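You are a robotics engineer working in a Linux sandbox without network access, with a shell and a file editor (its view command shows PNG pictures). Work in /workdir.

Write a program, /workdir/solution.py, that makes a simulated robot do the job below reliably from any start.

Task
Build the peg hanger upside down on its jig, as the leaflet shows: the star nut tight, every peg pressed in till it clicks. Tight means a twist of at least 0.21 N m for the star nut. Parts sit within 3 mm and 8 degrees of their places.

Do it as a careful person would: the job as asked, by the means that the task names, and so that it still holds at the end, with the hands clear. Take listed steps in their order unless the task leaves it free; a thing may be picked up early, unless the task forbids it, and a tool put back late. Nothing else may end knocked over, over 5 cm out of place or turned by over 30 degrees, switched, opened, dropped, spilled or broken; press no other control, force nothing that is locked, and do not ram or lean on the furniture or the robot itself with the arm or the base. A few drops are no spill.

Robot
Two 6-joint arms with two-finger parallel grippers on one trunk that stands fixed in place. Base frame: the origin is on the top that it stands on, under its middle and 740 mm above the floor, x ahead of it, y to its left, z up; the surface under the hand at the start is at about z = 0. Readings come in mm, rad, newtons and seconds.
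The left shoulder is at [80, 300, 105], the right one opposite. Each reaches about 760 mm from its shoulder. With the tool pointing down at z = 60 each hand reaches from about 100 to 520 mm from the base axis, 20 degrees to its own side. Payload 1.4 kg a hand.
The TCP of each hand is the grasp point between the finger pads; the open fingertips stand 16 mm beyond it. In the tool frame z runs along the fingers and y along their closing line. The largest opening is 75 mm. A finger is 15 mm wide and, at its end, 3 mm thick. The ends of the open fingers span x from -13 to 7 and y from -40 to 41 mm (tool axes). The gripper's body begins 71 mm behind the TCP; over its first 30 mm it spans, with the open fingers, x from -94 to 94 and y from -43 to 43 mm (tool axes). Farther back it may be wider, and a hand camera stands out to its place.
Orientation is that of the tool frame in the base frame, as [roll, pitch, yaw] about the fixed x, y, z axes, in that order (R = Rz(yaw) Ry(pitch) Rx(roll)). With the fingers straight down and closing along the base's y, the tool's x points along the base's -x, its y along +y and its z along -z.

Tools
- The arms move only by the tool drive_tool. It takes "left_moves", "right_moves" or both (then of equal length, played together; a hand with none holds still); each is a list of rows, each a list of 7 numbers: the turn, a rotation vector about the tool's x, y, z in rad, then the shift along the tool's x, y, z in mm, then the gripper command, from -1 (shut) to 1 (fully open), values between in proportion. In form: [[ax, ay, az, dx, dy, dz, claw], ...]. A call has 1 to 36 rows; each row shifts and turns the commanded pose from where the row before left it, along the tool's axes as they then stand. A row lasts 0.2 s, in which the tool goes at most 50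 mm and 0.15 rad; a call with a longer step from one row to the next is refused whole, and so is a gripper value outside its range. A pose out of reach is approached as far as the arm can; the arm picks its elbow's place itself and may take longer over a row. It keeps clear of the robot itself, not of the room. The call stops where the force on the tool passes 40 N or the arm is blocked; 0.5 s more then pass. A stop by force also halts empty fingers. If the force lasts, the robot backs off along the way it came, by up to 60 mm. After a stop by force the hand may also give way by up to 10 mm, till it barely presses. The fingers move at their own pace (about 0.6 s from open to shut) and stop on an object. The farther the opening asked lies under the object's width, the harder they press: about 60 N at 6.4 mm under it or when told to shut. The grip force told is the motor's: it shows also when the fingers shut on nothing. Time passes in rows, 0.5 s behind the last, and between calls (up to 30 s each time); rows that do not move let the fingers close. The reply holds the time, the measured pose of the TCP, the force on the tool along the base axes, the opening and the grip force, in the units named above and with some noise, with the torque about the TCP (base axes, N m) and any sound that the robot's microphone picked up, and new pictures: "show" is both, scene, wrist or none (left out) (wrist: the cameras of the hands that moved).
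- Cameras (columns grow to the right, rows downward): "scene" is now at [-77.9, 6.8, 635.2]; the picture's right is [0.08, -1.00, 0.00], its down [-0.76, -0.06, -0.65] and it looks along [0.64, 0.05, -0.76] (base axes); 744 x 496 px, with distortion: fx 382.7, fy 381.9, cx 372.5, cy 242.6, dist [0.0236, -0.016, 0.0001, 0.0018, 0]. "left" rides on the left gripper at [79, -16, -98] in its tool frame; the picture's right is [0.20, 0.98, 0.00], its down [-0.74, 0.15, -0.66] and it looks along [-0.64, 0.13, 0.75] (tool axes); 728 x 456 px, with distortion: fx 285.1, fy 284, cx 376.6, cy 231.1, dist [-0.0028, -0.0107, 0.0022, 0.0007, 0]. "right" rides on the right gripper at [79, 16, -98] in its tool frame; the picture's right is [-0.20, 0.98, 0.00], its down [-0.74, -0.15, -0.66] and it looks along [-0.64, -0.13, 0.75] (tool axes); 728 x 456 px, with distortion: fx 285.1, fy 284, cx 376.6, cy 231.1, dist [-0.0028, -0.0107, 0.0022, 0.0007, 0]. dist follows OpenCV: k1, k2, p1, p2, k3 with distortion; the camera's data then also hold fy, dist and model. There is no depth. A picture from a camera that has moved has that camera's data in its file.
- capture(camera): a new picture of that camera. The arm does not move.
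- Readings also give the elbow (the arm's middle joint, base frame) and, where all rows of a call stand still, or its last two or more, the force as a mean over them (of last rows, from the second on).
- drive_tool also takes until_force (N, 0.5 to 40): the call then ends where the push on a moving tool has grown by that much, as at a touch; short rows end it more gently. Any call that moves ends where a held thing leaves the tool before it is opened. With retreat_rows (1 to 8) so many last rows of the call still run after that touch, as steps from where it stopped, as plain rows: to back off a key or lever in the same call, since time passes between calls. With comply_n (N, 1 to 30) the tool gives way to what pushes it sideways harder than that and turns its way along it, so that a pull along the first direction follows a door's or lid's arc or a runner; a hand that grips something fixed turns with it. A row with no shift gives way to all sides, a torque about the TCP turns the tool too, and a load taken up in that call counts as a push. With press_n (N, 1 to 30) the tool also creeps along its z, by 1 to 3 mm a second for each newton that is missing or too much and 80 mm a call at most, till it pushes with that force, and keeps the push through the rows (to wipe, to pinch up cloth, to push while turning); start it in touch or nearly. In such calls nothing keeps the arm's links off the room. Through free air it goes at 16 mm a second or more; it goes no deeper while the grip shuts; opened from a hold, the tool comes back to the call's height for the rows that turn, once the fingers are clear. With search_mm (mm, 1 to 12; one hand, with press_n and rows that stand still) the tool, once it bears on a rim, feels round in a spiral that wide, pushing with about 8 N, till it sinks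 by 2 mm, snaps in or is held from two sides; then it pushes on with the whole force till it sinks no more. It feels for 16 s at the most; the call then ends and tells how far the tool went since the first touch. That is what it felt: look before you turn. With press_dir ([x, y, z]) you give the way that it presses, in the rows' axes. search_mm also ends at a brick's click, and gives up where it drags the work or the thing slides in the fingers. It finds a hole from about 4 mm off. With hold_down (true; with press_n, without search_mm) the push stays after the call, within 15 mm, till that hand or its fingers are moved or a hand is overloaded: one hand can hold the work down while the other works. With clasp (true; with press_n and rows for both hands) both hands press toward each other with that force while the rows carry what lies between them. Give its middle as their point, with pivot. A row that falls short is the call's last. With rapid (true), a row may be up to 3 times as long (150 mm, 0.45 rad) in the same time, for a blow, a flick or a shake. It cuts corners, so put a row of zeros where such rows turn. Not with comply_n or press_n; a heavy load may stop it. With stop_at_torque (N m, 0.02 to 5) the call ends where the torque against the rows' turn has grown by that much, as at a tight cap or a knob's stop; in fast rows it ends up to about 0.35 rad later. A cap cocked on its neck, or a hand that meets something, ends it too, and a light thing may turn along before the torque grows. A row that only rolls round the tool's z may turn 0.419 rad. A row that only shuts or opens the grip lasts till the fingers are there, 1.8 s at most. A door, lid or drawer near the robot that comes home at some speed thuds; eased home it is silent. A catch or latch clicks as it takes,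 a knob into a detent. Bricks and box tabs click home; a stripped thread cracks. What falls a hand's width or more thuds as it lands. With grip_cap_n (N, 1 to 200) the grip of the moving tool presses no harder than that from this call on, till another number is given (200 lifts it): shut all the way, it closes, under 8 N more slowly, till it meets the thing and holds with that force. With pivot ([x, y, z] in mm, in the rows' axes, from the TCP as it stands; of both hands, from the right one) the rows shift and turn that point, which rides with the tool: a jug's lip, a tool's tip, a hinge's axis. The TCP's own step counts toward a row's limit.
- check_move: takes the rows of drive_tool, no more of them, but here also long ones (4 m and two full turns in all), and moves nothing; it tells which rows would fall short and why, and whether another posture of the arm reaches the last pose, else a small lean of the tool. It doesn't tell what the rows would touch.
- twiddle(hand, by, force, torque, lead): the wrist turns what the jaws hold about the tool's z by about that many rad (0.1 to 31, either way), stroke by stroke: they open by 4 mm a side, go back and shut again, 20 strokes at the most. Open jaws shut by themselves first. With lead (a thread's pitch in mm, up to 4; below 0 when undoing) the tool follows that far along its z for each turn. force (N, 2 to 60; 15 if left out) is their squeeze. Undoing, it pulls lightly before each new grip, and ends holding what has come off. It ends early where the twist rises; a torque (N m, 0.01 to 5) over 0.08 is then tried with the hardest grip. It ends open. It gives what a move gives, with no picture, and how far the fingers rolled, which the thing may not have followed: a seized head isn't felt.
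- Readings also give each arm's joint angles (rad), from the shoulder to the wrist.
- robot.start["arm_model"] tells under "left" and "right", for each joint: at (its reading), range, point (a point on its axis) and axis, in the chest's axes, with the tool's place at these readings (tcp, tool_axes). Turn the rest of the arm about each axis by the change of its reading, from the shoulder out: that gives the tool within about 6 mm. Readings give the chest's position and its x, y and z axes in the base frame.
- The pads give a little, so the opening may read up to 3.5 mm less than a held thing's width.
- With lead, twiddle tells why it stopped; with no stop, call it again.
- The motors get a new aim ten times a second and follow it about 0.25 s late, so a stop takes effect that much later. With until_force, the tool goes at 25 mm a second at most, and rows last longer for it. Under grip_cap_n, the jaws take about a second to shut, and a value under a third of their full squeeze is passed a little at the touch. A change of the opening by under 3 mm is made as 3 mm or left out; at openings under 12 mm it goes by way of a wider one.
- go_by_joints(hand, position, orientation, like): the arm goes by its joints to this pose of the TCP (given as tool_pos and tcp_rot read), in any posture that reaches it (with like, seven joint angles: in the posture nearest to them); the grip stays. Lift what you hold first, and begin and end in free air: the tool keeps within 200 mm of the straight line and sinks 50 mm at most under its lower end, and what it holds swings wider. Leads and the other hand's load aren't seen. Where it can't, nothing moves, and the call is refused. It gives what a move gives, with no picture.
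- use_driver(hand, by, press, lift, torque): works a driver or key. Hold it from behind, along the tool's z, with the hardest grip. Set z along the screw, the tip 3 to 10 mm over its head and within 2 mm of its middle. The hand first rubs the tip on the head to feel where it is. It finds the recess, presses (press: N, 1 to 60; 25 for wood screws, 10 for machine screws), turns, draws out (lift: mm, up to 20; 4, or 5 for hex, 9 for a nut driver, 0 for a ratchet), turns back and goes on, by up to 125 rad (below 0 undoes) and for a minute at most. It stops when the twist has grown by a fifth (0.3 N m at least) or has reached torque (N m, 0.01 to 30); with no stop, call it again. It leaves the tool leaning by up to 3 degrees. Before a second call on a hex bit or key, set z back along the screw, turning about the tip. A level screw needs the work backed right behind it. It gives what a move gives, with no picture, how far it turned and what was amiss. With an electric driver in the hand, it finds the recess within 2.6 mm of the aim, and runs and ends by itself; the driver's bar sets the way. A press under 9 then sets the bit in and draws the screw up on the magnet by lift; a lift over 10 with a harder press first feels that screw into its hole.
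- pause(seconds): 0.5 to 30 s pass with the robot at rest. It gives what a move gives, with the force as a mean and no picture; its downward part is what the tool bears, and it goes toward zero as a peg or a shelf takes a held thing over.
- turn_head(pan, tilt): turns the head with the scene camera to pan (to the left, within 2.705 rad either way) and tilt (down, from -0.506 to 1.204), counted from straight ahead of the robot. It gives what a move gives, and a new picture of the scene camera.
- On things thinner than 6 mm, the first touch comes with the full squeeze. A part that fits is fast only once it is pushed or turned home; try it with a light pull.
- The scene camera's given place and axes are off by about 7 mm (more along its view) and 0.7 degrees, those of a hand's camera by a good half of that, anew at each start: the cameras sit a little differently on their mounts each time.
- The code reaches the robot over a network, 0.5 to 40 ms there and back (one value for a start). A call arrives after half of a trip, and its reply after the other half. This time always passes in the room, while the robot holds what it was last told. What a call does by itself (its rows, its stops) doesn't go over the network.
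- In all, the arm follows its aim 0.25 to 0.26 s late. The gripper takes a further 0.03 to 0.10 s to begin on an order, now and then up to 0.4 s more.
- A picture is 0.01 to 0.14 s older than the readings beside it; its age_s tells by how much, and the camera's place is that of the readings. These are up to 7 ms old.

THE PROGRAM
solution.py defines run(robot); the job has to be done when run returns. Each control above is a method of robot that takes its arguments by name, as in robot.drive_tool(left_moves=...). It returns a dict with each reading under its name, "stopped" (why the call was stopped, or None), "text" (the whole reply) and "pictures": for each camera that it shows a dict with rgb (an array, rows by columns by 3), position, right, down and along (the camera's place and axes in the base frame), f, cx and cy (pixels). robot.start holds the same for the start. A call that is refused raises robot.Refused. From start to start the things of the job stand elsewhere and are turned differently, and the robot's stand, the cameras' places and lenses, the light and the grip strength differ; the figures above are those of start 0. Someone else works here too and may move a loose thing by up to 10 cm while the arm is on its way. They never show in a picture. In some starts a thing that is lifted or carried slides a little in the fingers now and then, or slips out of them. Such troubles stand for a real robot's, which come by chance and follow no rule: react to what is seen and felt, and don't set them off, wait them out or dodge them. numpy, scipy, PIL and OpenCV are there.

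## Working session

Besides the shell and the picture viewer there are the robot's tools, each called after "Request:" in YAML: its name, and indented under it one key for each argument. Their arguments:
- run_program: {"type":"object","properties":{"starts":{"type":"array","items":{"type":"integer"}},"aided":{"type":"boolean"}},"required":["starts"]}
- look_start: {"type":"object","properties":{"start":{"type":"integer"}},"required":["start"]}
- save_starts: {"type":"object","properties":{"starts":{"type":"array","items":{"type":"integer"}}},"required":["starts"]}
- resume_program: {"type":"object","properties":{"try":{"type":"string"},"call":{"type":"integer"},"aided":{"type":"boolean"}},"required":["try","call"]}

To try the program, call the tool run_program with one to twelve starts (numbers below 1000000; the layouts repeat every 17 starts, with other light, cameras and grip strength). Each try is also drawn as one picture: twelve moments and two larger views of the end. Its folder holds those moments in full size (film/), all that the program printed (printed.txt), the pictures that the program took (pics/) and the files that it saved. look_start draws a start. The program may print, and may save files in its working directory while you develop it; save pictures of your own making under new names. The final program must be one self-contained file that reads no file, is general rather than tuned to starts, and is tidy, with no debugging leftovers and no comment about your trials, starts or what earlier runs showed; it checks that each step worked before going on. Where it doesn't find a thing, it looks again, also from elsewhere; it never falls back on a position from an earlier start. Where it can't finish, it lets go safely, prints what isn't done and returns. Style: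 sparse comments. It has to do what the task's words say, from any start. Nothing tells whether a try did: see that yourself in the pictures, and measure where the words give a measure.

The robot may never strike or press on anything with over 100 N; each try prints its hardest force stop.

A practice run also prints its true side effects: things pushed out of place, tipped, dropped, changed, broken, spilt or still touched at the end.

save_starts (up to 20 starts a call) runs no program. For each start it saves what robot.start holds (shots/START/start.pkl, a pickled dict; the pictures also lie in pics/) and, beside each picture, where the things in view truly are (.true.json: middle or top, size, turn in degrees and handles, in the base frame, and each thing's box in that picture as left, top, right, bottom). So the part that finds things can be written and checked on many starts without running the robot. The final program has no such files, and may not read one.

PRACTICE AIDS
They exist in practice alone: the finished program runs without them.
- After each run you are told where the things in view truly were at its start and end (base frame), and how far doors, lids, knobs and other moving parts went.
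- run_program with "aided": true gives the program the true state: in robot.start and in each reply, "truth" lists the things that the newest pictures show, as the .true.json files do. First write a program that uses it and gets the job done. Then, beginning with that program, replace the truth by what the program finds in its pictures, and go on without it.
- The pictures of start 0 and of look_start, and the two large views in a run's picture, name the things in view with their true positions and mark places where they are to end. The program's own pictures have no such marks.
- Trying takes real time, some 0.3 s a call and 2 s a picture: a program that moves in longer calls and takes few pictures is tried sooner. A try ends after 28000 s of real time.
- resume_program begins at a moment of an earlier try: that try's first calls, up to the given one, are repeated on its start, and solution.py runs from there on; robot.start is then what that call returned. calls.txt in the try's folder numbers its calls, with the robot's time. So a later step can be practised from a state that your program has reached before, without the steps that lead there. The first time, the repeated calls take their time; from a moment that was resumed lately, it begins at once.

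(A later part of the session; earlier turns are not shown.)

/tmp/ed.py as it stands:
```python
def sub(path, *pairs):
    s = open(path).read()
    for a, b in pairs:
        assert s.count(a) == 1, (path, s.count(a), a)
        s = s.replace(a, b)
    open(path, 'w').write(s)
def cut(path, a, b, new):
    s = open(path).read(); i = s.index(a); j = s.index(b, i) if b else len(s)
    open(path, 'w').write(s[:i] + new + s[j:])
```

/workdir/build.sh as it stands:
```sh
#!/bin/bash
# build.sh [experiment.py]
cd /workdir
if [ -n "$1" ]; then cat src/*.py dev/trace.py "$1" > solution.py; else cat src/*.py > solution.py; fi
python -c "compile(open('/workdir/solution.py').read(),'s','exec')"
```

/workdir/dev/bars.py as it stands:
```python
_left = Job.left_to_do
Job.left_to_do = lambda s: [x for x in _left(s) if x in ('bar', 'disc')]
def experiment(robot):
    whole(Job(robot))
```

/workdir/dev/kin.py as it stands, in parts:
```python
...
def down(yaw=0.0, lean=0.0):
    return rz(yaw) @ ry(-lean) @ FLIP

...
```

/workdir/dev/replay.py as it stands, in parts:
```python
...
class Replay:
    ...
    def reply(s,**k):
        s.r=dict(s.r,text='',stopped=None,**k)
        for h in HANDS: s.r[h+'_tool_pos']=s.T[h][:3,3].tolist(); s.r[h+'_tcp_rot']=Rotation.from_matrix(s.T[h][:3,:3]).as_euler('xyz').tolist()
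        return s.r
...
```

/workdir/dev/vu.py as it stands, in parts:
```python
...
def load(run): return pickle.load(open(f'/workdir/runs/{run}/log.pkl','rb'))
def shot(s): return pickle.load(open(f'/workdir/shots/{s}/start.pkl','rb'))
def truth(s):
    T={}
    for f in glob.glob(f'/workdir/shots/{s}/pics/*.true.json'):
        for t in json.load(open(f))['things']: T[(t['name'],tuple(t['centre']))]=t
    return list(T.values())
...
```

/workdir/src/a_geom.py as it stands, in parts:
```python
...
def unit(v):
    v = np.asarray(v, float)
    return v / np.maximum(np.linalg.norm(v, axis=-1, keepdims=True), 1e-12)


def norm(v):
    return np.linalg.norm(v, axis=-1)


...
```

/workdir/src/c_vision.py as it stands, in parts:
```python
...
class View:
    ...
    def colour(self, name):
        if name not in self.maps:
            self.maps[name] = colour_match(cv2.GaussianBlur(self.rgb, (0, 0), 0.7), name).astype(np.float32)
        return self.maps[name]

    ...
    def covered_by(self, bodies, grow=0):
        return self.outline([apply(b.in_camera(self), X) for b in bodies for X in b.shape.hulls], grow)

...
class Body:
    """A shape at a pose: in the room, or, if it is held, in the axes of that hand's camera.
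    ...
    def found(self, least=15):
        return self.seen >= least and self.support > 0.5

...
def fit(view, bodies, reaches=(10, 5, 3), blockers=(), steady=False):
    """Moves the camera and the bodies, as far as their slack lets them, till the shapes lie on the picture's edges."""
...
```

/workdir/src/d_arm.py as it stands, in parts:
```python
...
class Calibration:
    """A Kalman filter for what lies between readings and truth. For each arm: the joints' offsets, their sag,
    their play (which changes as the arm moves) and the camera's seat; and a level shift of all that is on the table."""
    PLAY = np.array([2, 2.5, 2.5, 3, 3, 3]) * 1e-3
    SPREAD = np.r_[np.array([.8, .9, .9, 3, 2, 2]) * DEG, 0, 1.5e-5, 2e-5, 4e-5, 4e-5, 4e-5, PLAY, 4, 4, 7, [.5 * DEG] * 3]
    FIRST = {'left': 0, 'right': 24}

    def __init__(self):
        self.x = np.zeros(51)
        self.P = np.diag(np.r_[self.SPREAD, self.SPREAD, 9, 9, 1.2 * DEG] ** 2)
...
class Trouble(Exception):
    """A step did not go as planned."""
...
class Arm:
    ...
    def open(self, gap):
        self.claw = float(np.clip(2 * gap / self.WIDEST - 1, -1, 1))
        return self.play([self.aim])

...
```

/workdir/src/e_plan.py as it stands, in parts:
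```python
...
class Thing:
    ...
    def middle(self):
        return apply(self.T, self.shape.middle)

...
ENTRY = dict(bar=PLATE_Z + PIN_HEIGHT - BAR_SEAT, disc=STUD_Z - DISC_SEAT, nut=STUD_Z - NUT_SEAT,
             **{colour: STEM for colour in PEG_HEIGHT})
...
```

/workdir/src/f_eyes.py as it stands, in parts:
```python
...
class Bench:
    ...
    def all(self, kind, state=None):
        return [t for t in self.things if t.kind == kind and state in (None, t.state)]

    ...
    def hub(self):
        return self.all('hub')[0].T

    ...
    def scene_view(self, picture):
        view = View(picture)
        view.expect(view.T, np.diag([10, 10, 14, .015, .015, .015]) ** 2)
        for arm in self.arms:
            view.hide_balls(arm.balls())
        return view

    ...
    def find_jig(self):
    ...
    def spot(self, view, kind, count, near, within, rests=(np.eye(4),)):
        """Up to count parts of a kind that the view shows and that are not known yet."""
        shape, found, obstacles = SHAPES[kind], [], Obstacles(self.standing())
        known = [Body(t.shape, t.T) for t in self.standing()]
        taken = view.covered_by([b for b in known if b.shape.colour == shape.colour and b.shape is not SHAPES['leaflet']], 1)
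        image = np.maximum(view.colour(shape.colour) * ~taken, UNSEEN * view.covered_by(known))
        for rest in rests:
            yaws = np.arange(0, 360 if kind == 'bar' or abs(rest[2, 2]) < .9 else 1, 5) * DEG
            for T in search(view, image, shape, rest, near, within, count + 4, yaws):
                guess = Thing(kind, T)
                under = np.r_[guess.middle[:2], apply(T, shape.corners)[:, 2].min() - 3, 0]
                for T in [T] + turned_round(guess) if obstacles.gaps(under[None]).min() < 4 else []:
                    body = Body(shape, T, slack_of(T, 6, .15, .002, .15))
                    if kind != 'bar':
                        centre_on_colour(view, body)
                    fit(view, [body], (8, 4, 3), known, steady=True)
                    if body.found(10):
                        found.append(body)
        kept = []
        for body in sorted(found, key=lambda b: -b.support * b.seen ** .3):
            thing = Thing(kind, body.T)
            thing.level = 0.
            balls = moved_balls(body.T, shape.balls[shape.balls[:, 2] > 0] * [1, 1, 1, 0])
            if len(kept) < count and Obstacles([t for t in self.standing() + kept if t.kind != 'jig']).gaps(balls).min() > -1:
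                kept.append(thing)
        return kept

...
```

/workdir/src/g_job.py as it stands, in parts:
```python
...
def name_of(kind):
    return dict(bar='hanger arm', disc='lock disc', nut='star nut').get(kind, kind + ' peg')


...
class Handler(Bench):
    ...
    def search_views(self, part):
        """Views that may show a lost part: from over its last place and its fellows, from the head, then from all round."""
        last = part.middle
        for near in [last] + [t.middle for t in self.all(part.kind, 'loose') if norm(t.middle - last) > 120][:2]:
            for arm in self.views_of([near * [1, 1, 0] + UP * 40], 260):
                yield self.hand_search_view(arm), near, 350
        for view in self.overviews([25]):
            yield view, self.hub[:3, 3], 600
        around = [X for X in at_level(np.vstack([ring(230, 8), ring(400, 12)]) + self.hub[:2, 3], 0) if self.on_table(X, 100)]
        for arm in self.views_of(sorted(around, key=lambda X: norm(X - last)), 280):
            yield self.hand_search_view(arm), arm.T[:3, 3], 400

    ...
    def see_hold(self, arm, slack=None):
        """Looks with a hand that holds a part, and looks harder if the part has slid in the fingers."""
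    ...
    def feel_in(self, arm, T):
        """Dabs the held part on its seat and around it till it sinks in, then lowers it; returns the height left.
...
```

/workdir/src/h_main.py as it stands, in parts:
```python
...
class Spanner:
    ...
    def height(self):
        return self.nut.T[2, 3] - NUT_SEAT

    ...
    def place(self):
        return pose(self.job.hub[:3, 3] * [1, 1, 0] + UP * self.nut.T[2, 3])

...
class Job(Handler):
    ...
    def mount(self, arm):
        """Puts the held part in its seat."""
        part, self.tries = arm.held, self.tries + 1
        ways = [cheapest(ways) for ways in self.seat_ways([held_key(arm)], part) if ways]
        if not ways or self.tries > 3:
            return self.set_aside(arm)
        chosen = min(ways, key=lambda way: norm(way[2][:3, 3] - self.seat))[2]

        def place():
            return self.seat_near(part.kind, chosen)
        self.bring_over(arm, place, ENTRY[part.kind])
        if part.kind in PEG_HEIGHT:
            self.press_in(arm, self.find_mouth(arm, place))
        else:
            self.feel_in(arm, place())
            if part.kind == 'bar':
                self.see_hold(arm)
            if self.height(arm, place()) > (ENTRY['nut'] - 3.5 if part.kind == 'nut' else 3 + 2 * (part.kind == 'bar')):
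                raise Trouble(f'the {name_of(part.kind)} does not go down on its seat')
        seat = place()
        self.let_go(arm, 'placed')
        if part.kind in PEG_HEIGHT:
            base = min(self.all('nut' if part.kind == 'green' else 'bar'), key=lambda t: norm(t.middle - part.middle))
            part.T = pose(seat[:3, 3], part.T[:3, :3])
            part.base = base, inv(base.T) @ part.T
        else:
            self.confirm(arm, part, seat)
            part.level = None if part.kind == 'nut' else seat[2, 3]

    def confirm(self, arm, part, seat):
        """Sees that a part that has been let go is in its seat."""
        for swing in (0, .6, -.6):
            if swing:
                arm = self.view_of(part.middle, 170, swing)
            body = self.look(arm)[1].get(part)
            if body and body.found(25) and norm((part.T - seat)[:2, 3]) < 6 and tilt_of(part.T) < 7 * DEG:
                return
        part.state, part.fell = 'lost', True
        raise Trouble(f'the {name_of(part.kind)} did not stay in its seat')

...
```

```bash
cd /workdir && cat > /tmp/e3.py <<'E'
exec(open('/tmp/ed.py').read())
sub('src/h_main.py', ("""            self.feel_in(arm, place())
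            if part.kind == 'bar':
                self.see_hold(arm)
            if self.height(arm, place()) > (ENTRY['nut'] - 3.5 if part.kind == 'nut' else 3 + 2 * (part.kind == 'bar')):
                raise Trouble(f'the {name_of(part.kind)} does not go down on its seat')
""", """            self.slip_on(arm, place)
"""), ("""    def confirm(self, arm, part, seat):
""", """    def slip_on(self, arm, place):
        \"\"\"Lowers the held part over its pin or the stud. A bar may tip in the fingers instead of going down.\"\"\"
        kind, left = arm.held.kind, self.feel_in(arm, place())
        if kind == 'bar':
            self.see_hold(arm)
            left = max(left, self.height(arm, place()) - 2)
        if left > (ENTRY['nut'] - 3.5 if kind == 'nut' else 3):
            raise Trouble(f'the {name_of(kind)} does not go down on its seat')

    def confirm(self, arm, part, seat):
"""))
E
python /tmp/e3.py; for r in 037_start152 035_start118; do grep -E "survey|SEEK|seek|inspect|PICK|TROUBLE|MAKE|DRAG|PUT" runs/$r/trace.txt | head -24 | sed 's/\(yellow\|red\|green\)\[[^]]*\][-0-9]* *//g' | cut -c1-260; done; ls runs/036_start152/pics/*.png | wc -l; python - <<'E'
exec(open('/workdir/dev/vu.py').read())
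for t in truth(152): 
    if 'peg' not in t['name']: print(t['name'],t['centre'],t.get('turn'))
E
```

```text
[24] survey hub[407, 161, 0]-0 jig[407, 161, 0]-0 leaflet[512, -78, 0]-43 stand[241, 28, 0]64 bar[530, 459, 0]-71 bar[581, 471, 0]-41 bar[644, 490, 0]-32 disc[746, 198, 0]-0 nut[382, -104, 0]43 bar[625, 429, 0]0?
[43]    . inspect True bar[509, 478, 0]-69
[43] SEEK bar[608, 448, 0]2 
[62]    . inspect False bar[384, 632, 0]44
[67]    . inspect False bar[508, 477, 0]-69
[80]    . inspect False bar[613, 696, 0]34
[87]    . inspect True bar[446, 373, 0]-67
[87] seek ends None bar[446, 373, 0]-67
[87] PICK left bar[506, 476, 0]-68 lean 15 w 16 at [33.5  0.0 18.8] heading 0 real 135
[92] TROUBLE the hanger arm is not where it was
[92] SEEK bar[508, 476, 0]-69 
[98]    . inspect True bar[486, 536, 0]-68
[98] seek ends None bar[486, 536, 0]-68
[98] PICK left bar[486, 536, 0]-68 lean 5 w 16 at [37.5 -0.0 18.0] heading 180 real 145
[128] PICK left bar[652, 415, 0]142 lean 45 w 16 at [40.9 -0.0 17.8] heading 180 real 171
[161] PICK left bar[445, 374, 0]-66 lean -20 w 16 at [34.9  0.0 21.0] heading 180 real 196
[190] MAKE_WAY bar[617, 514, 0]-29 
[190] PICK left bar[617, 514, 0]-29 lean 45 w 16 at [-4.9  0.0 17.8] heading 0 real 221
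[205] PUT DOWN [111.8 -44.9   0.0] -90 0
[221]    . inspect True bar[118, -51, 0]-90
[221] PICK left bar[118, -51, 0]-90 lean 15 w 16 at [33.5  0.0 18.8] heading 0 real 253
[260] MAKE_WAY disc[732, 225, 0]14 
[260] DRAG disc[732, 225, 0]14 
[263] TROUBLE the lock disc is not where it was
[19] survey hub[401, 180, 0]0 jig[401, 180, 0]0 leaflet[513, -59, 0]-44 stand[238, 47, 0]66 bar[519, 480, 0]-70 bar[571, 494, 0]-41 bar[635, 512, 0]-32 disc[739, 222, 0]-0 nut[379, -85, 0]-5 bar[507, 575, 0]-159
[38]    . inspect True bar[504, 478, 0]-68
[49]    . inspect False bar[492, 572, 0]-157
[49] SEEK bar[492, 572, 0]-157 
[71]    . inspect True bar[445, 372, 0]-66
[71] seek ends None bar[445, 372, 0]-66
[71] PICK left bar[505, 476, 0]-68 lean 15 w 16 at [33.5  0.0 18.8] heading 0 real 113
[105] PICK left bar[654, 413, 0]142 lean 45 w 16 at [40.9 -0.0 17.8] heading 180 real 136
[154] PICK left bar[445, 372, 0]-66 lean -20 w 16 at [34.9  0.0 21.0] heading 180 real 169
[185] MAKE_WAY bar[617, 515, 0]-29 
[185] DRAG bar[617, 515, 0]-29 
[185] PICK left bar[617, 515, 0]-29 lean 45 w 16 at [-4.9  0.0 17.8] heading 0 real 202
[203] PUT DOWN [111.8 -44.9   0.0] -90 0
[219]    . inspect True bar[115, -49, 0]-90
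[219] PICK left bar[115, -49, 0]-90 lean 5 w 16 at [34.5  0.0 18.0] heading 0 real 241
[251] MAKE_WAY disc[734, 221, 0]-10 
[251] DRAG disc[734, 221, 0]-10 
[254] TROUBLE the lock disc is not where it was
[254] SEEK disc[734, 221, 0]-10 
[263]    . inspect True disc[735, 227, 0]-2
[263] seek ends None disc[735, 227, 0]-2
[263] MAKE_WAY disc[735, 227, 0]-2 
[263] DRAG disc[735, 227, 0]-2 
[283]    . inspect True disc[647, 224, 0]-7
83
hanger arm [481.0, 301.0, 9.0] None
hanger arm [542.0, 402.0, 9.0] None
hanger arm [618.0, 433.0, 9.0] None
hanger arm [687.0, 460.0, 9.0] None
lock disc [739.0, 201.0, 9.0] None
star nut [379.0, -105.0, 17.0] None
leaflet [579.0, -139.0, 133.0] None
```

View /workdir/shots/152/pics/000_scene.png

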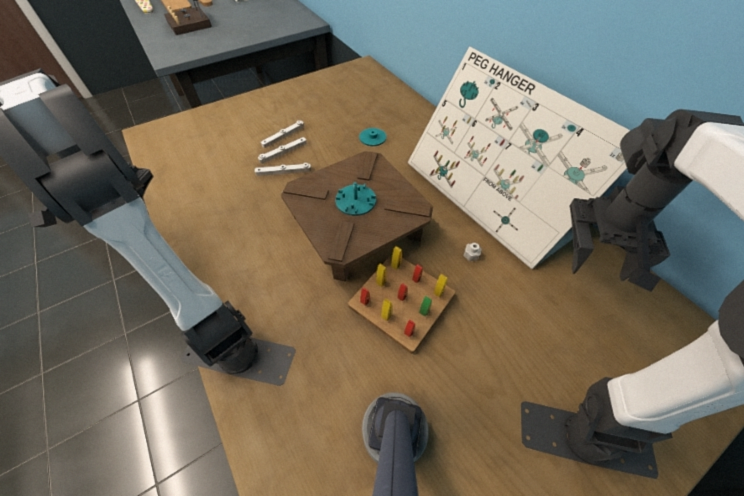

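```bash
cd /workdir && cat > /tmp/fs.py <<'E'
exec(open('/workdir/dev/vu.py').read())
_found=Body.found
for run in sys.argv[1:]:
    fs=sorted(glob.glob(f'/workdir/runs/{run}/pics/*scene.png'),key=lambda f:int(f.split('/')[-1].split('_')[0]))[:8]
    def pic(f):
        p=json.load(open(f[:-3]+'json')); p['rgb']=cv2.imread(f)[...,::-1]; return p
    class R: start=shot(0)
    job=Job(R); job.link.reply['pictures']['scene']=pic(fs[0]); job.find_jig()
    for arm in job.arms: arm.balls=lambda: np.array([[0,0,-900.,1]])
    out=[]
    for f in fs[1:]:
        v=job.scene_view(pic(f)); fit(v,[Body(t.shape,t.T) for t in job.things[:2]],(12,6,3))
        for t in job.spot(v,'bar',7,job.hub[:3,3],600):
            b=Body(t.shape,t.T); fit(v,[b],(3,),[Body(k.shape,k.T) for k in job.things],steady=True)
            rim=v.covered_by([b],5)&~v.covered_by([b],2); ins=v.covered_by([b])
            out.append(f"({t.middle[0]:.0f},{t.middle[1]:.0f}){b.support:.2f}/{b.seen:.0f} w{v.colour('white')[ins].mean():.1f}/{v.colour('white')[rim].mean():.1f}")
        out.append('|')
    print(run,*out)
E
python /tmp/fs.py 036_start152 037_start152 035_start118 036_start151 036_start150 036_start149 036_start148 036_start147 036_start146 036_start136 036_start137 2>&1 | cut -c1-900
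```

```text
036_start152 (550,400)0.75/70 w0.9/0.0 (696,457)0.68/62 w0.9/0.1 (626,432)0.65/68 w0.9/0.1 | (550,400)0.74/74 w0.9/0.0 (627,431)0.73/69 w0.9/0.1 (697,457)0.72/62 w0.9/0.1 | (549,401)0.82/59 w1.0/0.0 (625,431)0.86/51 w0.9/0.0 (695,457)0.70/45 w0.9/0.0 | (550,400)0.79/71 w0.9/0.0 (626,431)0.70/68 w0.9/0.0 (696,457)0.72/62 w0.9/0.0 | (549,399)0.70/73 w0.9/0.0 (624,432)0.70/66 w0.9/0.1 (695,457)0.67/59 w0.9/0.0 | | (550,401)0.76/71 w0.9/0.0 (628,431)0.69/68 w0.9/0.0 (698,457)0.67/62 w0.9/0.1 |
037_start152 (550,400)0.71/71 w0.9/0.0 (627,431)0.68/68 w0.9/0.1 (696,457)0.69/62 w0.9/0.0 | (550,401)0.74/74 w0.9/0.0 (627,431)0.74/69 w0.9/0.1 (697,457)0.71/62 w0.9/0.1 | (549,401)0.84/61 w0.9/0.0 (626,431)0.76/54 w0.9/0.0 (695,457)0.71/42 w0.9/0.0 | (550,400)0.79/71 w0.9/0.0 (626,432)0.69/69 w0.9/0.0 (696,457)0.71/62 w0.9/0.0 | (549,400)0.75/73 w0.9/0.0 (624,432)0.66/66 w0.9/0.1 (695,457)0.67/59 w0.9/0.0 | | (550,401)0.75/71 w0.9/0.0 (627,431)0.69/68 w0.9/0.1 (697,457)0.72/62 w0.9/0.1 |
035_start118 (540,422)0.75/71 w0.9/0.0 (617,453)0.71/68 w0.8/0.0 (686,481)0.69/63 w0.8/0.0 | (540,423)0.73/76 w0.9/0.0 (686,480)0.71/62 w0.8/0.1 (617,453)0.68/69 w0.8/0.0 | (614,453)0.82/46 w0.8/0.0 (539,422)0.85/53 w0.9/0.0 (682,473)0.68/31 w0.7/0.1 | (540,422)0.80/71 w0.9/0.0 (616,453)0.76/69 w0.8/0.0 (686,481)0.67/63 w0.8/0.0 | (539,422)0.72/74 w0.8/0.0 (614,454)0.66/68 w0.8/0.0 (683,481)0.70/61 w0.8/0.0 | | (540,422)0.74/71 w0.9/0.0 (617,454)0.74/68 w0.8/0.0 (687,480)0.70/63 w0.8/0.0 |
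036_start151 (648,274)0.71/67 w0.8/0.0 (572,236)0.71/68 w0.8/0.0 (534,187)0.74/60 w0.7/0.0 | (572,234)0.73/70 w0.8/0.0 (645,273)0.71/66 w0.8/0.0 (533,185)0.70/63 w0.7/0.0 |
036_start150 (310,410)0.86/88 w0.9/0.0 (301,248)0.85/86 w0.9/0.0 (282,336)0.82/91 w0.9/0.0 (379,477)0.84/79 w0.9/0.0 |
036_start149 (240,231)0.85/77 w1.0/0.0 (420,467)0.83/75 w1.0/0.0 (294,368)0.77/82 w1.0/0.0 (328,305)0.75/86 w0.9/0.0 |
036_start148 (191,125)0.74/101 w0.8/0.0 (317,212)0.75/86 w0.8/0.0 (411,342)0.79/59 w0.9/0.0 (379,268)0.73/83 w0.8/0.0 |
036_start147 (305,284)0.83/103 w0.9/0.0 (426,434)0.82/83 w0.9/0.0 (325,219)0.75/100 w0.9/0.0 (215,368)0.66/98 w0.9/0.0 |
036_start146 (304,397)0.84/80 w0.9/0.0 (282,320)0.79/86 w0.9/0.0 (283,262)0.74/86 w0.9/0.0 (367,462)0.72/67 w0.9/0.0 |
036_start136 (332,417)0.84/80 w0.9/0.0 (263,485)0.82/78 w0.9/0.0 (342,337)0.80/80 w1.0/0.0 (272,252)0.74/86 w0.9/0.0 | (271,252)0.78/90 w0.9/0.0 (341,337)0.81/72 w1.0/0.0 (263,484)0.74/79 w0.8/0.0 (331,417)0.71/80 w0.9/0.0 |
036_start137 (276,265)0.87/87 w0.9/0.0 (327,399)0.84/80 w0.9/0.0 (385,474)0.85/74 w1.0/0.0 (339,346)0.75/78 w0.9/0.0 |
```

```bash
cd /workdir && sed -e 's/\[:8\]//' -e 's/for f in fs\[1:\]/for f in fs[8:]/' -e 's/^            b=Body(t.shape,t.T); fit/            if min(norm(t.middle[:2]-p) for p in [(545,411),(621,442),(690,469)])<22: continue\n            out.append(f[-14:-10]); b=Body(t.shape,t.T); fit/' /tmp/fs.py > /tmp/fs2.py; python /tmp/fs2.py 036_start152 037_start152 035_start118 | cut -c1-900
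```

```text
036_start152 | | /066 (500,690)0.52/50 w0.5/0.1 | | | | | |
037_start152 | | | | | | /023 (502,494)0.52/60 w0.6/0.1 | /024 (687,-412)0.52/5 w0.4/0.1 /024 (654,477)0.54/14 w0.7/0.1 | /025 (533,552)0.46/51 w0.6/0.1 | /026 (553,384)0.58/75 w0.7/0.1 /026 (550,474)0.55/55 w0.7/0.2 | /027 (678,-388)0.60/12 w0.7/0.2 | /060 (512,705)0.54/50 w0.5/0.1 | | | /079 (742,524)0.56/43 w0.7/0.3 | /080 (563,361)0.53/73 w0.6/0.0 | | /296 (649,196)0.61/28 w1.0/0.1 |
035_start118 | | | | | /022 (632,650)0.55/50 w0.7/0.2 /022 (518,580)0.47/53 w0.5/0.2 /022 (281,765)0.56/32 w0.6/0.5 | | | | | | |
```

```bash
cd /workdir && cat > /tmp/e4.py <<'E'
exec(open('/tmp/ed.py').read())
sub('src/f_eyes.py', ("""                    if body.found(10):
                        found.append(body)""", """                    if body.found(10) and (kind != 'bar' or body.support > .6):
                        found.append(body)"""))
sub('src/g_job.py', ('''        """Views that may show a lost part: from over its last place and its fellows, from the head, then from all round."""
        last = part.middle
        for near in [last] + [t.middle for t in self.all(part.kind, 'loose') if norm(t.middle - last) > 120][:2]:
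''', '''        """Views that may show a lost part: from over its last place, the jig's foot on that side and its fellows,
        from the head, then from all round."""
        last, fellows = part.middle, [t.middle for t in self.all(part.kind, 'loose')]
        foot = self.hub[:3, 3] + 210 * unit(np.mean([last] + fellows, 0) - self.hub[:3, 3])
        for near in [last] + [X for X in [foot] + fellows if norm(X - last) > 100][:3]:
'''))
sub('src/d_arm.py', ("between readings and truth.", "between the readings and the real arms."))
E
python /tmp/e4.py; ./build.sh; python dev/lint.py | tail; dev/mocks.sh /tmp/out 16 15 16:3 16:5 0 8 ; cut -c1-330 /tmp/out; ./build.sh dev/bars.py
```

```text
unused local .0 in genexpr
unused local along in askew
unused local .0 in genexpr
unused local keys in look_over
unused local .0 in genexpr
unused local words in finish
unused globals {'grasps_of', 'finger_shape', 'run', 'peg_shape'}
unused attrs set()
unknown attrs set()
long lines [] lines 2429
15 0 ok [332.  92.]  bL15 bL45 bL15 DRAGTrue[39. 22.] bL-10 dL45 nR30 [L20 120] yL20 yL15 yR50 yR20 rL15 rR20 rL25 rL15 gL25 askew -0.01 calls 561 rows 2439 looks 119 cpu 43
16 0 ok [402. 163.]  bL-20 bL15 bL45 DRAGTrue[-39. -22.] bL45 PUT[112. -45.   0.]t0 bL0 DRAGTrue[-80.   0.] dL45 nL25 [L25 120] yL20 yL15 yR50 yL20 rL20 rL30 rL20 rL25 gL25 askew -0.01 calls 589 rows 2525 looks 128 cpu 45
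16 5 ok [402. 163.]  bL-20 bL15 bL45 DRAGTrue[-39. -22.] bL45 PUT[215. 274.   0.]t0 bL-10 DRAGTrue[-39.  22.] dL45 nL25 [L30 120] yL15 yL20 yR50 yL20 rL20 rL30 rL20 rL25 gL25 askew 0.01 calls 587 rows 2399 looks 128 cpu 42
16 3 ok [402. 163.]  bL-20 bL30 bL45 DRAGTrue[-39. -22.] bL45 PUT[112. -45.   0.]t0 bL5 PUT[215. 274.   0.]t0 bL-20 DRAGTrue[-60. 104.] dL45 nL25 [L40 120] yL20 yL25 yR50 yL15 rL20 rL35 rL20 rL30 gL30 askew 0.00 calls 612 rows 2606 looks 135 cpu 50
0 0 ok [320.  50.]  bL15 bL10 bL10 bL15 dL20 nR25 [L25 120] yR20 yL35 yR15 yR35 rL20 rR15 rR20 rL50 PUT[ 221. -189.   15.]t0 rL30 gR25 askew 0.02 calls 592 rows 2549 looks 125 cpu 35
8 0 ok [320.  50.]  bL20 bL15 bL5 bL10 dL20 nR30 [L25 120] yR35 yL40 yR25 yR15 rR20 rR15 rR25 rL50 PUT[ 194. -225.   15.]t0 rL30 gR25 askew 0.01 calls 594 rows 2550 looks 127 cpu 35
```

Request:
run_program:
  starts: [169,186,203,168,185,152]

```text
start 169: the program ran to its end; ended at 451 s after 306 calls; force stops 0; side effects: none; picture: runs/040_start169/film.png
truly, at the start (base frame, mm): hanger arm middle [481.0, 301.0, 9.0], turned -68.0 degrees; hanger arm middle [542.0, 402.0, 9.0], turned -70.0 degrees; hanger arm middle [618.0, 433.0, 9.0], turned 140.0 degrees; hanger arm middle [687.0, 460.0, 9.0], turned -32.0 degrees; lock disc middle [739.0, 201.0, 9.0], turned -132.0 degrees; large yellow peg middle [186.0, 49.0, 43.0], turned -115.0 degrees; small red peg middle [208.0, 96.0, 34.0], turned -115.0 degrees; large yellow peg middle [255.0, 74.0, 43.0], turned -115.0 degrees; small red peg middle [164.0, 2.0, 34.0], turned -115.0 degrees; large yellow peg middle [302.0, 52.0, 43.0], turned -115.0 degrees; small red peg middle [233.0, 27.0, 34.0], turned -115.0 degrees; large yellow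 peg middle [258.0, -42.0, 43.0], turned -115.0 degrees; small red peg middle [280.0, 5.0, 34.0], turned -115.0 degrees; star nut middle [379.0, -105.0, 17.0], turned -131.0 degrees; green peg middle [211.0, -20.0, 39.0], turned -115.0 degrees; leaflet middle [579.0, -139.0, 133.0], turned -132.0 degrees
truly, at the end (base frame, mm): hanger arm middle [403.0, 74.0, 102.0], turned -91.0 degrees; hanger arm middle [514.0, 377.0, 8.0], turned -22.0 degrees; hanger arm middle [315.0, 164.0, 102.0], turned 179.0 degrees; hanger arm middle [673.0, 449.0, 8.0], turned -38.0 degrees; lock disc middle [739.0, 201.0, 9.0], turned -132.0 degrees; large yellow peg middle [186.0, 49.0, 43.0], turned -115.0 degrees; small red peg middle [208.0, 96.0, 34.0], turned -115.0 degrees; large yellow peg middle [255.0, 74.0, 43.0], turned -115.0 degrees; small red peg middle [164.0, 2.0, 34.0], turned -115.0 degrees; large yellow peg middle [302.0, 52.0, 43.0], turned -115.0 degrees; small red peg middle [233.0, 27.0, 34.0], turned -115.0 degrees; large yellow peg middle [258.0, -42.0, 43.0], turned -115.0 degrees; small red peg middle [280.0, 5.0, 34.0], turned -115.0 degrees; star nut middle [379.0, -105.0, 17.0], turned -131.0 degrees; green peg middle [211.0, -20.0, 39.0], turned -115.0 degrees; hanger hub middle [404.0, 163.0, 72.0], turned -90.0 degrees
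Trying again: the hanger arm slipped out of the left hand
Trying again: no hand can get at the hanger arm
Trying again: the hanger arm is not where it was
Trying again: the hanger arm is not to be found
Trying again: no hand can get at the hanger arm
Trying again: no hand can get at the hanger arm
Trying again: no hand can get at the hanger arm
Trying again: no hand can get at the hanger arm
Trying again: no hand can get at the hanger arm
Trying again: no hand can get at the hanger arm
Trying again: no hand can get at the hanger arm
Not done: hanger arm, hanger arm, lock disc

start 186: the program ran to its end; ended at 656 s after 344 calls; force stops 0; side effects: none; picture: runs/040_start186/film.png
truly, at the start (base frame, mm): hanger arm middle [481.0, 301.0, 9.0], turned -68.0 degrees; hanger arm middle [542.0, 402.0, 9.0], turned -70.0 degrees; hanger arm middle [618.0, 433.0, 9.0], turned 140.0 degrees; hanger arm middle [687.0, 460.0, 9.0], turned -32.0 degrees; lock disc middle [739.0, 201.0, 9.0], turned -132.0 degrees; large yellow peg middle [186.0, 49.0, 43.0], turned -115.0 degrees; small red peg middle [208.0, 96.0, 34.0], turned -115.0 degrees; large yellow peg middle [255.0, 74.0, 43.0], turned -115.0 degrees; small red peg middle [164.0, 2.0, 34.0], turned -115.0 degrees; large yellow peg middle [302.0, 52.0, 43.0], turned -115.0 degrees; small red peg middle [233.0, 27.0, 34.0], turned -115.0 degrees; large yellow peg middle [258.0, -42.0, 43.0], turned -115.0 degrees; small red peg middle [280.0, 5.0, 34.0], turned -115.0 degrees; star nut middle [379.0, -105.0, 17.0], turned -131.0 degrees; green peg middle [211.0, -20.0, 39.0], turned -115.0 degrees; leaflet middle [579.0, -139.0, 133.0], turned -132.0 degrees
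truly, at the end (base frame, mm): hanger arm middle [401.0, 73.0, 102.0], turned -91.0 degrees; hanger arm middle [314.0, 164.0, 102.0], turned 178.0 degrees; hanger arm middle [662.0, 445.0, 8.0], turned -38.0 degrees; lock disc middle [739.0, 201.0, 9.0], turned -132.0 degrees; large yellow peg middle [186.0, 49.0, 43.0], turned -115.0 degrees; small red peg middle [208.0, 96.0, 34.0], turned -115.0 degrees; large yellow peg middle [255.0, 74.0, 43.0], turned -115.0 degrees; small red peg middle [164.0, 2.0, 34.0], turned -115.0 degrees; large yellow peg middle [302.0, 52.0, 43.0], turned -115.0 degrees; small red peg middle [233.0, 27.0, 34.0], turned -115.0 degrees; large yellow peg middle [258.0, -42.0, 43.0], turned -115.0 degrees; small red peg middle [280.0, 5.0, 34.0], turned -115.0 degrees; star nut middle [379.0, -105.0, 17.0], turned -131.0 degrees; green peg middle [211.0, -20.0, 39.0], turned -115.0 degrees; hanger hub middle [402.0, 162.0, 72.0], turned -91.0 degrees; peg stand middle [233.0, 27.0, 8.0], turned -115.0 degrees
Trying again: the hanger arm is not to be found
Trying again: no hand can get at the hanger arm
Trying again: no hand can get at the hanger arm
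Trying again: no hand can get at the hanger arm
Trying again: no hand can get at the hanger arm
Trying again: no hand can get at the hanger arm
Trying again: no hand can get at the hanger arm
Trying again: no hand can get at the hanger arm
Trying again: no hand can get at the hanger arm
Trying again: no hand can get at the hanger arm
Not done: hanger arm, lock disc

start 203: the program ran to its end; ended at 1634 s after 945 calls; force stops 0; side effects: none; picture: runs/040_start203/film.png
truly, at the start (base frame, mm): hanger arm middle [481.0, 301.0, 9.0], turned -68.0 degrees; hanger arm middle [542.0, 402.0, 9.0], turned -70.0 degrees; hanger arm middle [618.0, 433.0, 9.0], turned 140.0 degrees; hanger arm middle [687.0, 460.0, 9.0], turned -32.0 degrees; lock disc middle [739.0, 201.0, 9.0], turned -132.0 degrees; large yellow peg middle [186.0, 49.0, 43.0], turned -115.0 degrees; small red peg middle [208.0, 96.0, 34.0], turned -115.0 degrees; large yellow peg middle [255.0, 74.0, 43.0], turned -115.0 degrees; small red peg middle [164.0, 2.0, 34.0], turned -115.0 degrees; large yellow peg middle [302.0, 52.0, 43.0], turned -115.0 degrees; small red peg middle [233.0, 27.0, 34.0], turned -115.0 degrees; large yellow peg middle [258.0, -42.0, 43.0], turned -115.0 degrees; small red peg middle [280.0, 5.0, 34.0], turned -115.0 degrees; star nut middle [379.0, -105.0, 17.0], turned -131.0 degrees; green peg middle [211.0, -20.0, 39.0], turned -115.0 degrees; leaflet middle [579.0, -139.0, 133.0], turned -132.0 degrees
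truly, at the end (base frame, mm): hanger arm middle [402.0, 73.0, 102.0], turned -91.0 degrees; hanger arm middle [314.0, 164.0, 102.0], turned 178.0 degrees; large yellow peg middle [186.0, 49.0, 43.0], turned -115.0 degrees; small red peg middle [208.0, 96.0, 34.0], turned -115.0 degrees; large yellow peg middle [255.0, 74.0, 43.0], turned -115.0 degrees; small red peg middle [164.0, 2.0, 34.0], turned -115.0 degrees; large yellow peg middle [302.0, 52.0, 43.0], turned -115.0 degrees; small red peg middle [233.0, 27.0, 34.0], turned -115.0 degrees; large yellow peg middle [258.0, -42.0, 43.0], turned -115.0 degrees; small red peg middle [280.0, 5.0, 34.0], turned -115.0 degrees; star nut middle [379.0, -105.0, 17.0], turned -131.0 degrees; green peg middle [211.0, -20.0, 39.0], turned -115.0 degrees; peg stand middle [233.0, 27.0, 8.0], turned -115.0 degrees; leaflet middle [579.0, -139.0, 133.0], turned -132.0 degrees
Trying again: the lock disc slipped out of the left hand
Trying again: the lock disc is not to be found
Trying again: the lock disc is not to be found
Trying again: the lock disc is not to be found
Trying again: the lock disc is not to be found
Trying again: the lock disc is not to be found
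Trying again: the lock disc is not to be found
Trying again: the lock disc is not to be found
Trying again: the lock disc is not to be found
Trying again: the lock disc is not to be found
Not done: lock disc

start 168: the program ran to its end; ended at 251 s after 222 calls; force stops 0; side effects: none; picture: runs/040_start168/film.png
truly, at the start (base frame, mm): hanger arm middle [523.0, 191.0, 9.0], turned -44.0 degrees; hanger arm middle [377.0, 271.0, 9.0], turned -39.0 degrees; hanger arm middle [636.0, 281.0, 9.0], turned 136.0 degrees; hanger arm middle [563.0, 241.0, 9.0], turned -39.0 degrees; lock disc middle [674.0, 125.0, 9.0], turned -131.0 degrees; large yellow peg middle [125.0, -61.0, 43.0], turned -102.0 degrees; small red peg middle [136.0, -10.0, 34.0], turned -102.0 degrees; large yellow peg middle [187.0, -20.0, 43.0], turned -102.0 degrees; small red peg middle [115.0, -112.0, 34.0], turned -102.0 degrees; large yellow peg middle [238.0, -31.0, 43.0], turned -102.0 degrees; small red peg middle [176.0, -71.0, 34.0], turned -102.0 degrees; large yellow peg middle [217.0, -133.0, 43.0], turned -102.0 degrees; small red peg middle [227.0, -82.0, 34.0], turned -102.0 degrees; star nut middle [257.0, -214.0, 17.0], turned -144.0 degrees; green peg middle [166.0, -122.0, 39.0], turned -102.0 degrees; hanger hub middle [332.0, 92.0, 72.0], turned -90.0 degrees
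truly, at the end (base frame, mm): hanger arm middle [422.0, 92.0, 102.0], turned -1.0 degrees; hanger arm middle [333.0, 181.0, 102.0], turned 89.0 degrees; hanger arm middle [244.0, 93.0, 102.0], turned 180.0 degrees; hanger arm middle [331.0, 4.0, 102.0], turned -91.0 degrees; lock disc middle [333.0, 92.0, 116.0], turned -160.0 degrees; large yellow peg middle [125.0, -61.0, 43.0], turned -102.0 degrees; small red peg middle [136.0, -10.0, 34.0], turned -102.0 degrees; large yellow peg middle [187.0, -20.0, 43.0], turned -102.0 degrees; small red peg middle [115.0, -112.0, 34.0], turned -102.0 degrees; large yellow peg middle [238.0, -31.0, 43.0], turned -102.0 degrees; small red peg middle [176.0, -71.0, 34.0], turned -102.0 degrees; large yellow peg middle [217.0, -133.0, 43.0], turned -102.0 degrees; small red peg middle [227.0, -82.0, 34.0], turned -102.0 degrees; star nut middle [257.0, -214.0, 17.0], turned -144.0 degrees; green peg middle [166.0, -122.0, 39.0], turned -102.0 degrees; hanger hub middle [333.0, 92.0, 72.0], turned -90.0 degrees
The peg hanger is built.

start 185: the program ran to its end; ended at 304 s after 248 calls; force stops 0; side effects: none; picture: runs/040_start185/film.png
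truly, at the start (base frame, mm): hanger arm middle [523.0, 191.0, 9.0], turned -44.0 degrees; hanger arm middle [377.0, 271.0, 9.0], turned -39.0 degrees; hanger arm middle [636.0, 281.0, 9.0], turned 136.0 degrees; hanger arm middle [563.0, 241.0, 9.0], turned -39.0 degrees; lock disc middle [674.0, 125.0, 9.0], turned -131.0 degrees; large yellow peg middle [125.0, -61.0, 43.0], turned -102.0 degrees; small red peg middle [136.0, -10.0, 34.0], turned -102.0 degrees; large yellow peg middle [187.0, -20.0, 43.0], turned -102.0 degrees; small red peg middle [115.0, -112.0, 34.0], turned -102.0 degrees; large yellow peg middle [238.0, -31.0, 43.0], turned -102.0 degrees; small red peg middle [176.0, -71.0, 34.0], turned -102.0 degrees; large yellow peg middle [217.0, -133.0, 43.0], turned -102.0 degrees; small red peg middle [227.0, -82.0, 34.0], turned -102.0 degrees; star nut middle [257.0, -214.0, 17.0], turned -144.0 degrees; green peg middle [166.0, -122.0, 39.0], turned -102.0 degrees; hanger hub middle [332.0, 92.0, 72.0], turned -90.0 degrees
truly, at the end (base frame, mm): hanger arm middle [421.0, 92.0, 102.0], turned 0.0 degrees; hanger arm middle [332.0, 181.0, 102.0], turned 90.0 degrees; hanger arm middle [243.0, 93.0, 102.0], turned 179.0 degrees; hanger arm middle [332.0, 2.0, 102.0], turned -91.0 degrees; lock disc middle [333.0, 92.0, 116.0], turned -141.0 degrees; large yellow peg middle [125.0, -61.0, 43.0], turned -102.0 degrees; small red peg middle [136.0, -10.0, 34.0], turned -102.0 degrees; large yellow peg middle [187.0, -20.0, 43.0], turned -102.0 degrees; small red peg middle [115.0, -112.0, 34.0], turned -102.0 degrees; large yellow peg middle [238.0, -31.0, 43.0], turned -102.0 degrees; small red peg middle [176.0, -71.0, 34.0], turned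 -102.0 degrees; large yellow peg middle [217.0, -133.0, 43.0], turned -102.0 degrees; small red peg middle [227.0, -82.0, 34.0], turned -102.0 degrees; star nut middle [257.0, -214.0, 17.0], turned -144.0 degrees; green peg middle [166.0, -122.0, 39.0], turned -102.0 degrees; hanger hub middle [332.0, 92.0, 72.0], turned -90.0 degrees
The peg hanger is built.

start 152: the program ran to its end; ended at 389 s after 275 calls; force stops 0; side effects: none; picture: runs/040_start152/film.png
truly, at the start (base frame, mm): hanger arm middle [481.0, 301.0, 9.0], turned -68.0 degrees; hanger arm middle [542.0, 402.0, 9.0], turned -70.0 degrees; hanger arm middle [618.0, 433.0, 9.0], turned 140.0 degrees; hanger arm middle [687.0, 460.0, 9.0], turned -32.0 degrees; lock disc middle [739.0, 201.0, 9.0], turned -132.0 degrees; large yellow peg middle [186.0, 49.0, 43.0], turned -115.0 degrees; small red peg middle [208.0, 96.0, 34.0], turned -115.0 degrees; large yellow peg middle [255.0, 74.0, 43.0], turned -115.0 degrees; small red peg middle [164.0, 2.0, 34.0], turned -115.0 degrees; large yellow peg middle [302.0, 52.0, 43.0], turned -115.0 degrees; small red peg middle [233.0, 27.0, 34.0], turned -115.0 degrees; large yellow peg middle [258.0, -42.0, 43.0], turned -115.0 degrees; small red peg middle [280.0, 5.0, 34.0], turned -115.0 degrees; star nut middle [379.0, -105.0, 17.0], turned -131.0 degrees; green peg middle [211.0, -20.0, 39.0], turned -115.0 degrees; leaflet middle [579.0, -139.0, 133.0], turned -132.0 degrees
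truly, at the end (base frame, mm): hanger arm middle [401.0, 73.0, 102.0], turned -91.0 degrees; hanger arm middle [492.0, 162.0, 102.0], turned 0.0 degrees; hanger arm middle [314.0, 163.0, 102.0], turned 179.0 degrees; hanger arm middle [404.0, 251.0, 102.0], turned 89.0 degrees; lock disc middle [403.0, 161.0, 116.0], turned -119.0 degrees; large yellow peg middle [186.0, 49.0, 43.0], turned -115.0 degrees; small red peg middle [208.0, 96.0, 34.0], turned -115.0 degrees; large yellow peg middle [255.0, 74.0, 43.0], turned -115.0 degrees; small red peg middle [164.0, 2.0, 34.0], turned -118.0 degrees; large yellow peg middle [302.0, 52.0, 43.0], turned -115.0 degrees; small red peg middle [233.0, 27.0, 34.0], turned -115.0 degrees; large yellow peg middle [258.0, -42.0, 43.0], turned -115.0 degrees; small red peg middle [280.0, 5.0, 34.0], turned -115.0 degrees; star nut middle [379.0, -105.0, 17.0], turned -131.0 degrees; green peg middle [211.0, -20.0, 39.0], turned -115.0 degrees; hanger hub middle [403.0, 162.0, 72.0], turned -91.0 degrees
The peg hanger is built.
```

```bash
cd /workdir && cat > dev/ev.sh <<'E'
#!/bin/bash
# ev.sh run [lines]
grep -E "survey|SEEK|seek|inspect|PICK|TROUBLE|MAKE|DRAG|drag|PUT|seated|feel_in|BUG" /workdir/runs/$1/trace.txt | sed 's/\(yellow\|red\|green\)\[[^]]*\][-0-9]* \(yellow\|red\|green\)\[[^]]*\][-0-9]* *//g' | cut -c1-240 | uniq | head -${2:-45}
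E
chmod +x dev/ev.sh; dev/ev.sh 040_start169 42; echo; dev/ev.sh 040_start186 34
```

```text
[12] survey hub[400, 174, 0]0 jig[400, 174, 0]0 leaflet[511, -67, 0]-44 stand[234, 41, 0]66 green[213, -7, 15]66 bar[520, 474, 0]-70 bar[663, 407, 0]140 disc[736, 214, 0]-0 nut[376, -92, 0]43 bar[633, 506, 0]-32 bar[394, 648, 0]54
[31]    . inspect True bar[508, 479, 0]-69
[42]    . inspect False bar[377, 647, 0]56
[42] SEEK bar[377, 647, 0]56 
[51]    . inspect True bar[446, 372, 0]-66
[51] seek ends None bar[446, 372, 0]-66
[51] PICK left bar[506, 476, 0]-68 lean 15 w 16 at [33.5  0.0 18.8] heading 0 real 105
[65] TROUBLE the hanger arm slipped out of the left hand
[65] SEEK bar[490, 410, 136]-53/tilt7 fell
[77]    . inspect True bar[559, 367, 7]159/tilt88
[77] seek ends None bar[559, 367, 7]159/tilt88
[77] PICK left bar[653, 414, 0]142 lean 45 w 16 at [40.9 -0.0 17.8] heading 180 real 138
[129]    feel_in left 0.4
[133]    seated bar [-0.8  0.3  0.1  0.3 -0.1  0.5]
[133] PICK left bar[447, 375, 0]-66 lean -20 w 16 at [34.9  0.0 21.0] heading 180 real 190
[164]    feel_in left -0.6
[168]    seated bar [ 0.5  1.0 -0.4 -0.3 -0.1  0.2]
[168] MAKE_WAY bar[553, 364, 11]160/tilt89 fell
[168] TROUBLE no hand can get at the hanger arm
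[168] MAKE_WAY bar[615, 514, 0]-31 
[168] DRAG bar[615, 514, 0]-31 
[180] drag ends True bar[545, 473, 0]-30
[191]    . inspect False bar[545, 473, 0]-30
[191] SEEK bar[545, 473, 0]-30 
[209]    . inspect True bar[614, 512, 0]-37
[209] seek ends None bar[614, 512, 0]-37
[209] MAKE_WAY bar[614, 512, 0]-37 
[209] DRAG bar[614, 512, 0]-37 
[212] TROUBLE the hanger arm is not where it was
[212] SEEK bar[614, 512, 0]-37 
[236]    . inspect False bar[711, 453, 0]144
[279] TROUBLE no free way for the left arm
[289] TROUBLE the hanger arm is not to be found
[289] SEEK bar[614, 512, 0]-37 fell
[305]    . inspect True bar[607, 518, 10]-36/tilt92
[305] seek ends None bar[607, 518, 10]-36/tilt92
[305] MAKE_WAY bar[607, 518, 10]-36/tilt92 fell
[305] TROUBLE no hand can get at the hanger arm
[305] MAKE_WAY bar[556, 367, 7]154/tilt92 fell
[305] TROUBLE no hand can get at the hanger arm
[305] MAKE_WAY bar[607, 518, 10]-36/tilt92 fell
[305] TROUBLE no hand can get at the hanger arm

[19] survey hub[394, 163, 0]-0 jig[394, 163, 0]-0 leaflet[498, -78, 0]-43 stand[222, 30, 0]66 green[201, -17, 15]66 bar[513, 461, 0]-70 bar[657, 393, 0]140 bar[627, 492, 0]-33 disc[728, 200, 0]-0 nut[369, -105, 0]42 bar[393, 513, 0]20
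[38]    . inspect True bar[507, 480, 0]-69
[49]    . inspect False bar[386, 523, 0]22
[49] SEEK bar[386, 523, 0]22 
[80]    . inspect True bar[446, 373, 0]-66
[80] seek ends None bar[446, 373, 0]-66
[80] PICK left bar[506, 476, 0]-68 lean 15 w 16 at [33.5  0.0 18.8] heading 0 real 159
[110]    feel_in left -0.0
[114]    seated bar [ 1.1 -0.3 -0.3  0.1 -0.5  0.3]
[114] PICK left bar[446, 372, 0]-66 lean -20 w 16 at [34.9  0.0 21.0] heading 180 real 190
[143]    feel_in left -0.2
[147]    seated bar [ 0.7 -0.7 -0.2  0.1 -0.3 -0.1]
[147] PICK left bar[651, 415, 0]142 lean 45 w 16 at [40.9 -0.0 17.8] heading 180 real 226
[181]    feel_in left 1.3
[185]    seated bar [-0.3  0.6  0.6  0.0  0.2 -1.0]
[185] MAKE_WAY bar[618, 512, 0]-30 
[185] DRAG bar[618, 512, 0]-30 
[203] drag ends True bar[510, 456, 0]-30
[214]    . inspect False bar[510, 456, 0]-30
[214] SEEK bar[510, 456, 0]-30 
[229]    . inspect False bar[704, 439, 0]144
[240]    . inspect False bar[707, 441, 0]144
[279]    . inspect False bar[679, 89, 0]-9
[297] TROUBLE no free way for the left arm
[307] TROUBLE the hanger arm is not to be found
[307] SEEK bar[510, 456, 0]-30 fell
[343]    . inspect True bar[595, 503, 8]-36/tilt88
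[343] seek ends None bar[595, 503, 8]-36/tilt88
[343] MAKE_WAY bar[595, 503, 8]-36/tilt88 fell
[343] TROUBLE no hand can get at the hanger arm
[343] MAKE_WAY bar[595, 503, 8]-36/tilt88 fell
[343] TROUBLE no hand can get at the hanger arm
[343] MAKE_WAY bar[595, 503, 8]-36/tilt88 fell
[343] TROUBLE no hand can get at the hanger arm
```

```bash
cd /workdir && dev/ev.sh 040_start203 42
```

```text
[13] survey hub[402, 169, 0]-0 jig[402, 169, 0]-0 leaflet[518, -78, 0]-42 stand[230, 36, 0]66 green[209, -11, 15]66 bar[666, 400, 0]140 bar[635, 499, 0]-32 disc[738, 207, 0]1 nut[377, -97, 0]45 bar[516, -74, 0]-132 bar[519, 467, 0]-69
[32]    . inspect True bar[655, 416, 0]143
[44]    . inspect False bar[522, -64, 0]-129
[48]    . inspect True bar[504, 476, 0]-68
[48] SEEK bar[522, -63, 0]-129 
[80]    . inspect False bar[525, -63, 0]-130
[130]    . inspect True bar[443, 374, 0]-66
[130] seek ends None bar[443, 374, 0]-66
[130] PICK left bar[443, 374, 0]-66 lean -20 w 16 at [34.9  0.0 21.0] heading 180 real 234
[159]    feel_in left -0.6
[163]    seated bar [ 0.1 -0.3 -0.2 -1.0  0.1  0.0]
[163] PICK left bar[503, 480, 0]-69 lean 15 w 16 at [33.5  0.0 18.8] heading 0 real 266
[204]    feel_in left -0.1
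[208]    seated bar [ 0.6  0.1 -0.1  0.1 -0.1 -0.2]
[208] PICK left bar[650, 419, 0]143 lean 45 w 16 at [40.9 -0.0 17.8] heading 180 real 306
[239]    feel_in left 2.1
[243]    seated bar [ 0.2  1.1  1.6  0.1  0.3 -0.3]
[243] MAKE_WAY bar[617, 512, 0]-30 
[243] DRAG bar[617, 512, 0]-30 
[255] drag ends True bar[509, 455, 0]-30
[266]    . inspect False bar[509, 455, 0]-30
[266] SEEK bar[509, 455, 0]-30 
[272]    . inspect True bar[619, 515, 0]-30
[272] seek ends None bar[619, 515, 0]-30
[272] MAKE_WAY bar[619, 515, 0]-30 
[272] DRAG bar[619, 515, 0]-30 
[284] drag ends True bar[508, 457, 0]-30
[287]    . inspect True bar[519, 457, 0]-29
[287] PICK left bar[519, 457, 0]-29 lean 15 w 16 at [33.5  0.0 18.8] heading 0 real 397
[316]    feel_in left -0.6
[320]    seated bar [-0.4 -0.2 -0.0  0.0 -0.1 -0.5]
[320] MAKE_WAY disc[732, 221, 0]3 
[320] DRAG disc[732, 221, 0]3 
[332] drag ends True disc[683, 229, 0]8
[335]    . inspect True disc[690, 227, 0]11
[335] PICK left disc[690, 227, 0]11 lean 45 w 26 at [-4.3  2.5 22.4] heading -30 real 469
[349] TROUBLE the lock disc slipped out of the left hand
[349] SEEK disc[501, 177, 197]4/tilt4 fell
[416] TROUBLE the lock disc is not to be found
[416] SEEK disc[501, 177, 197]4/tilt4 fell
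[482] TROUBLE the lock disc is not to be found
[482] SEEK disc[501, 177, 197]4/tilt4 fell
```

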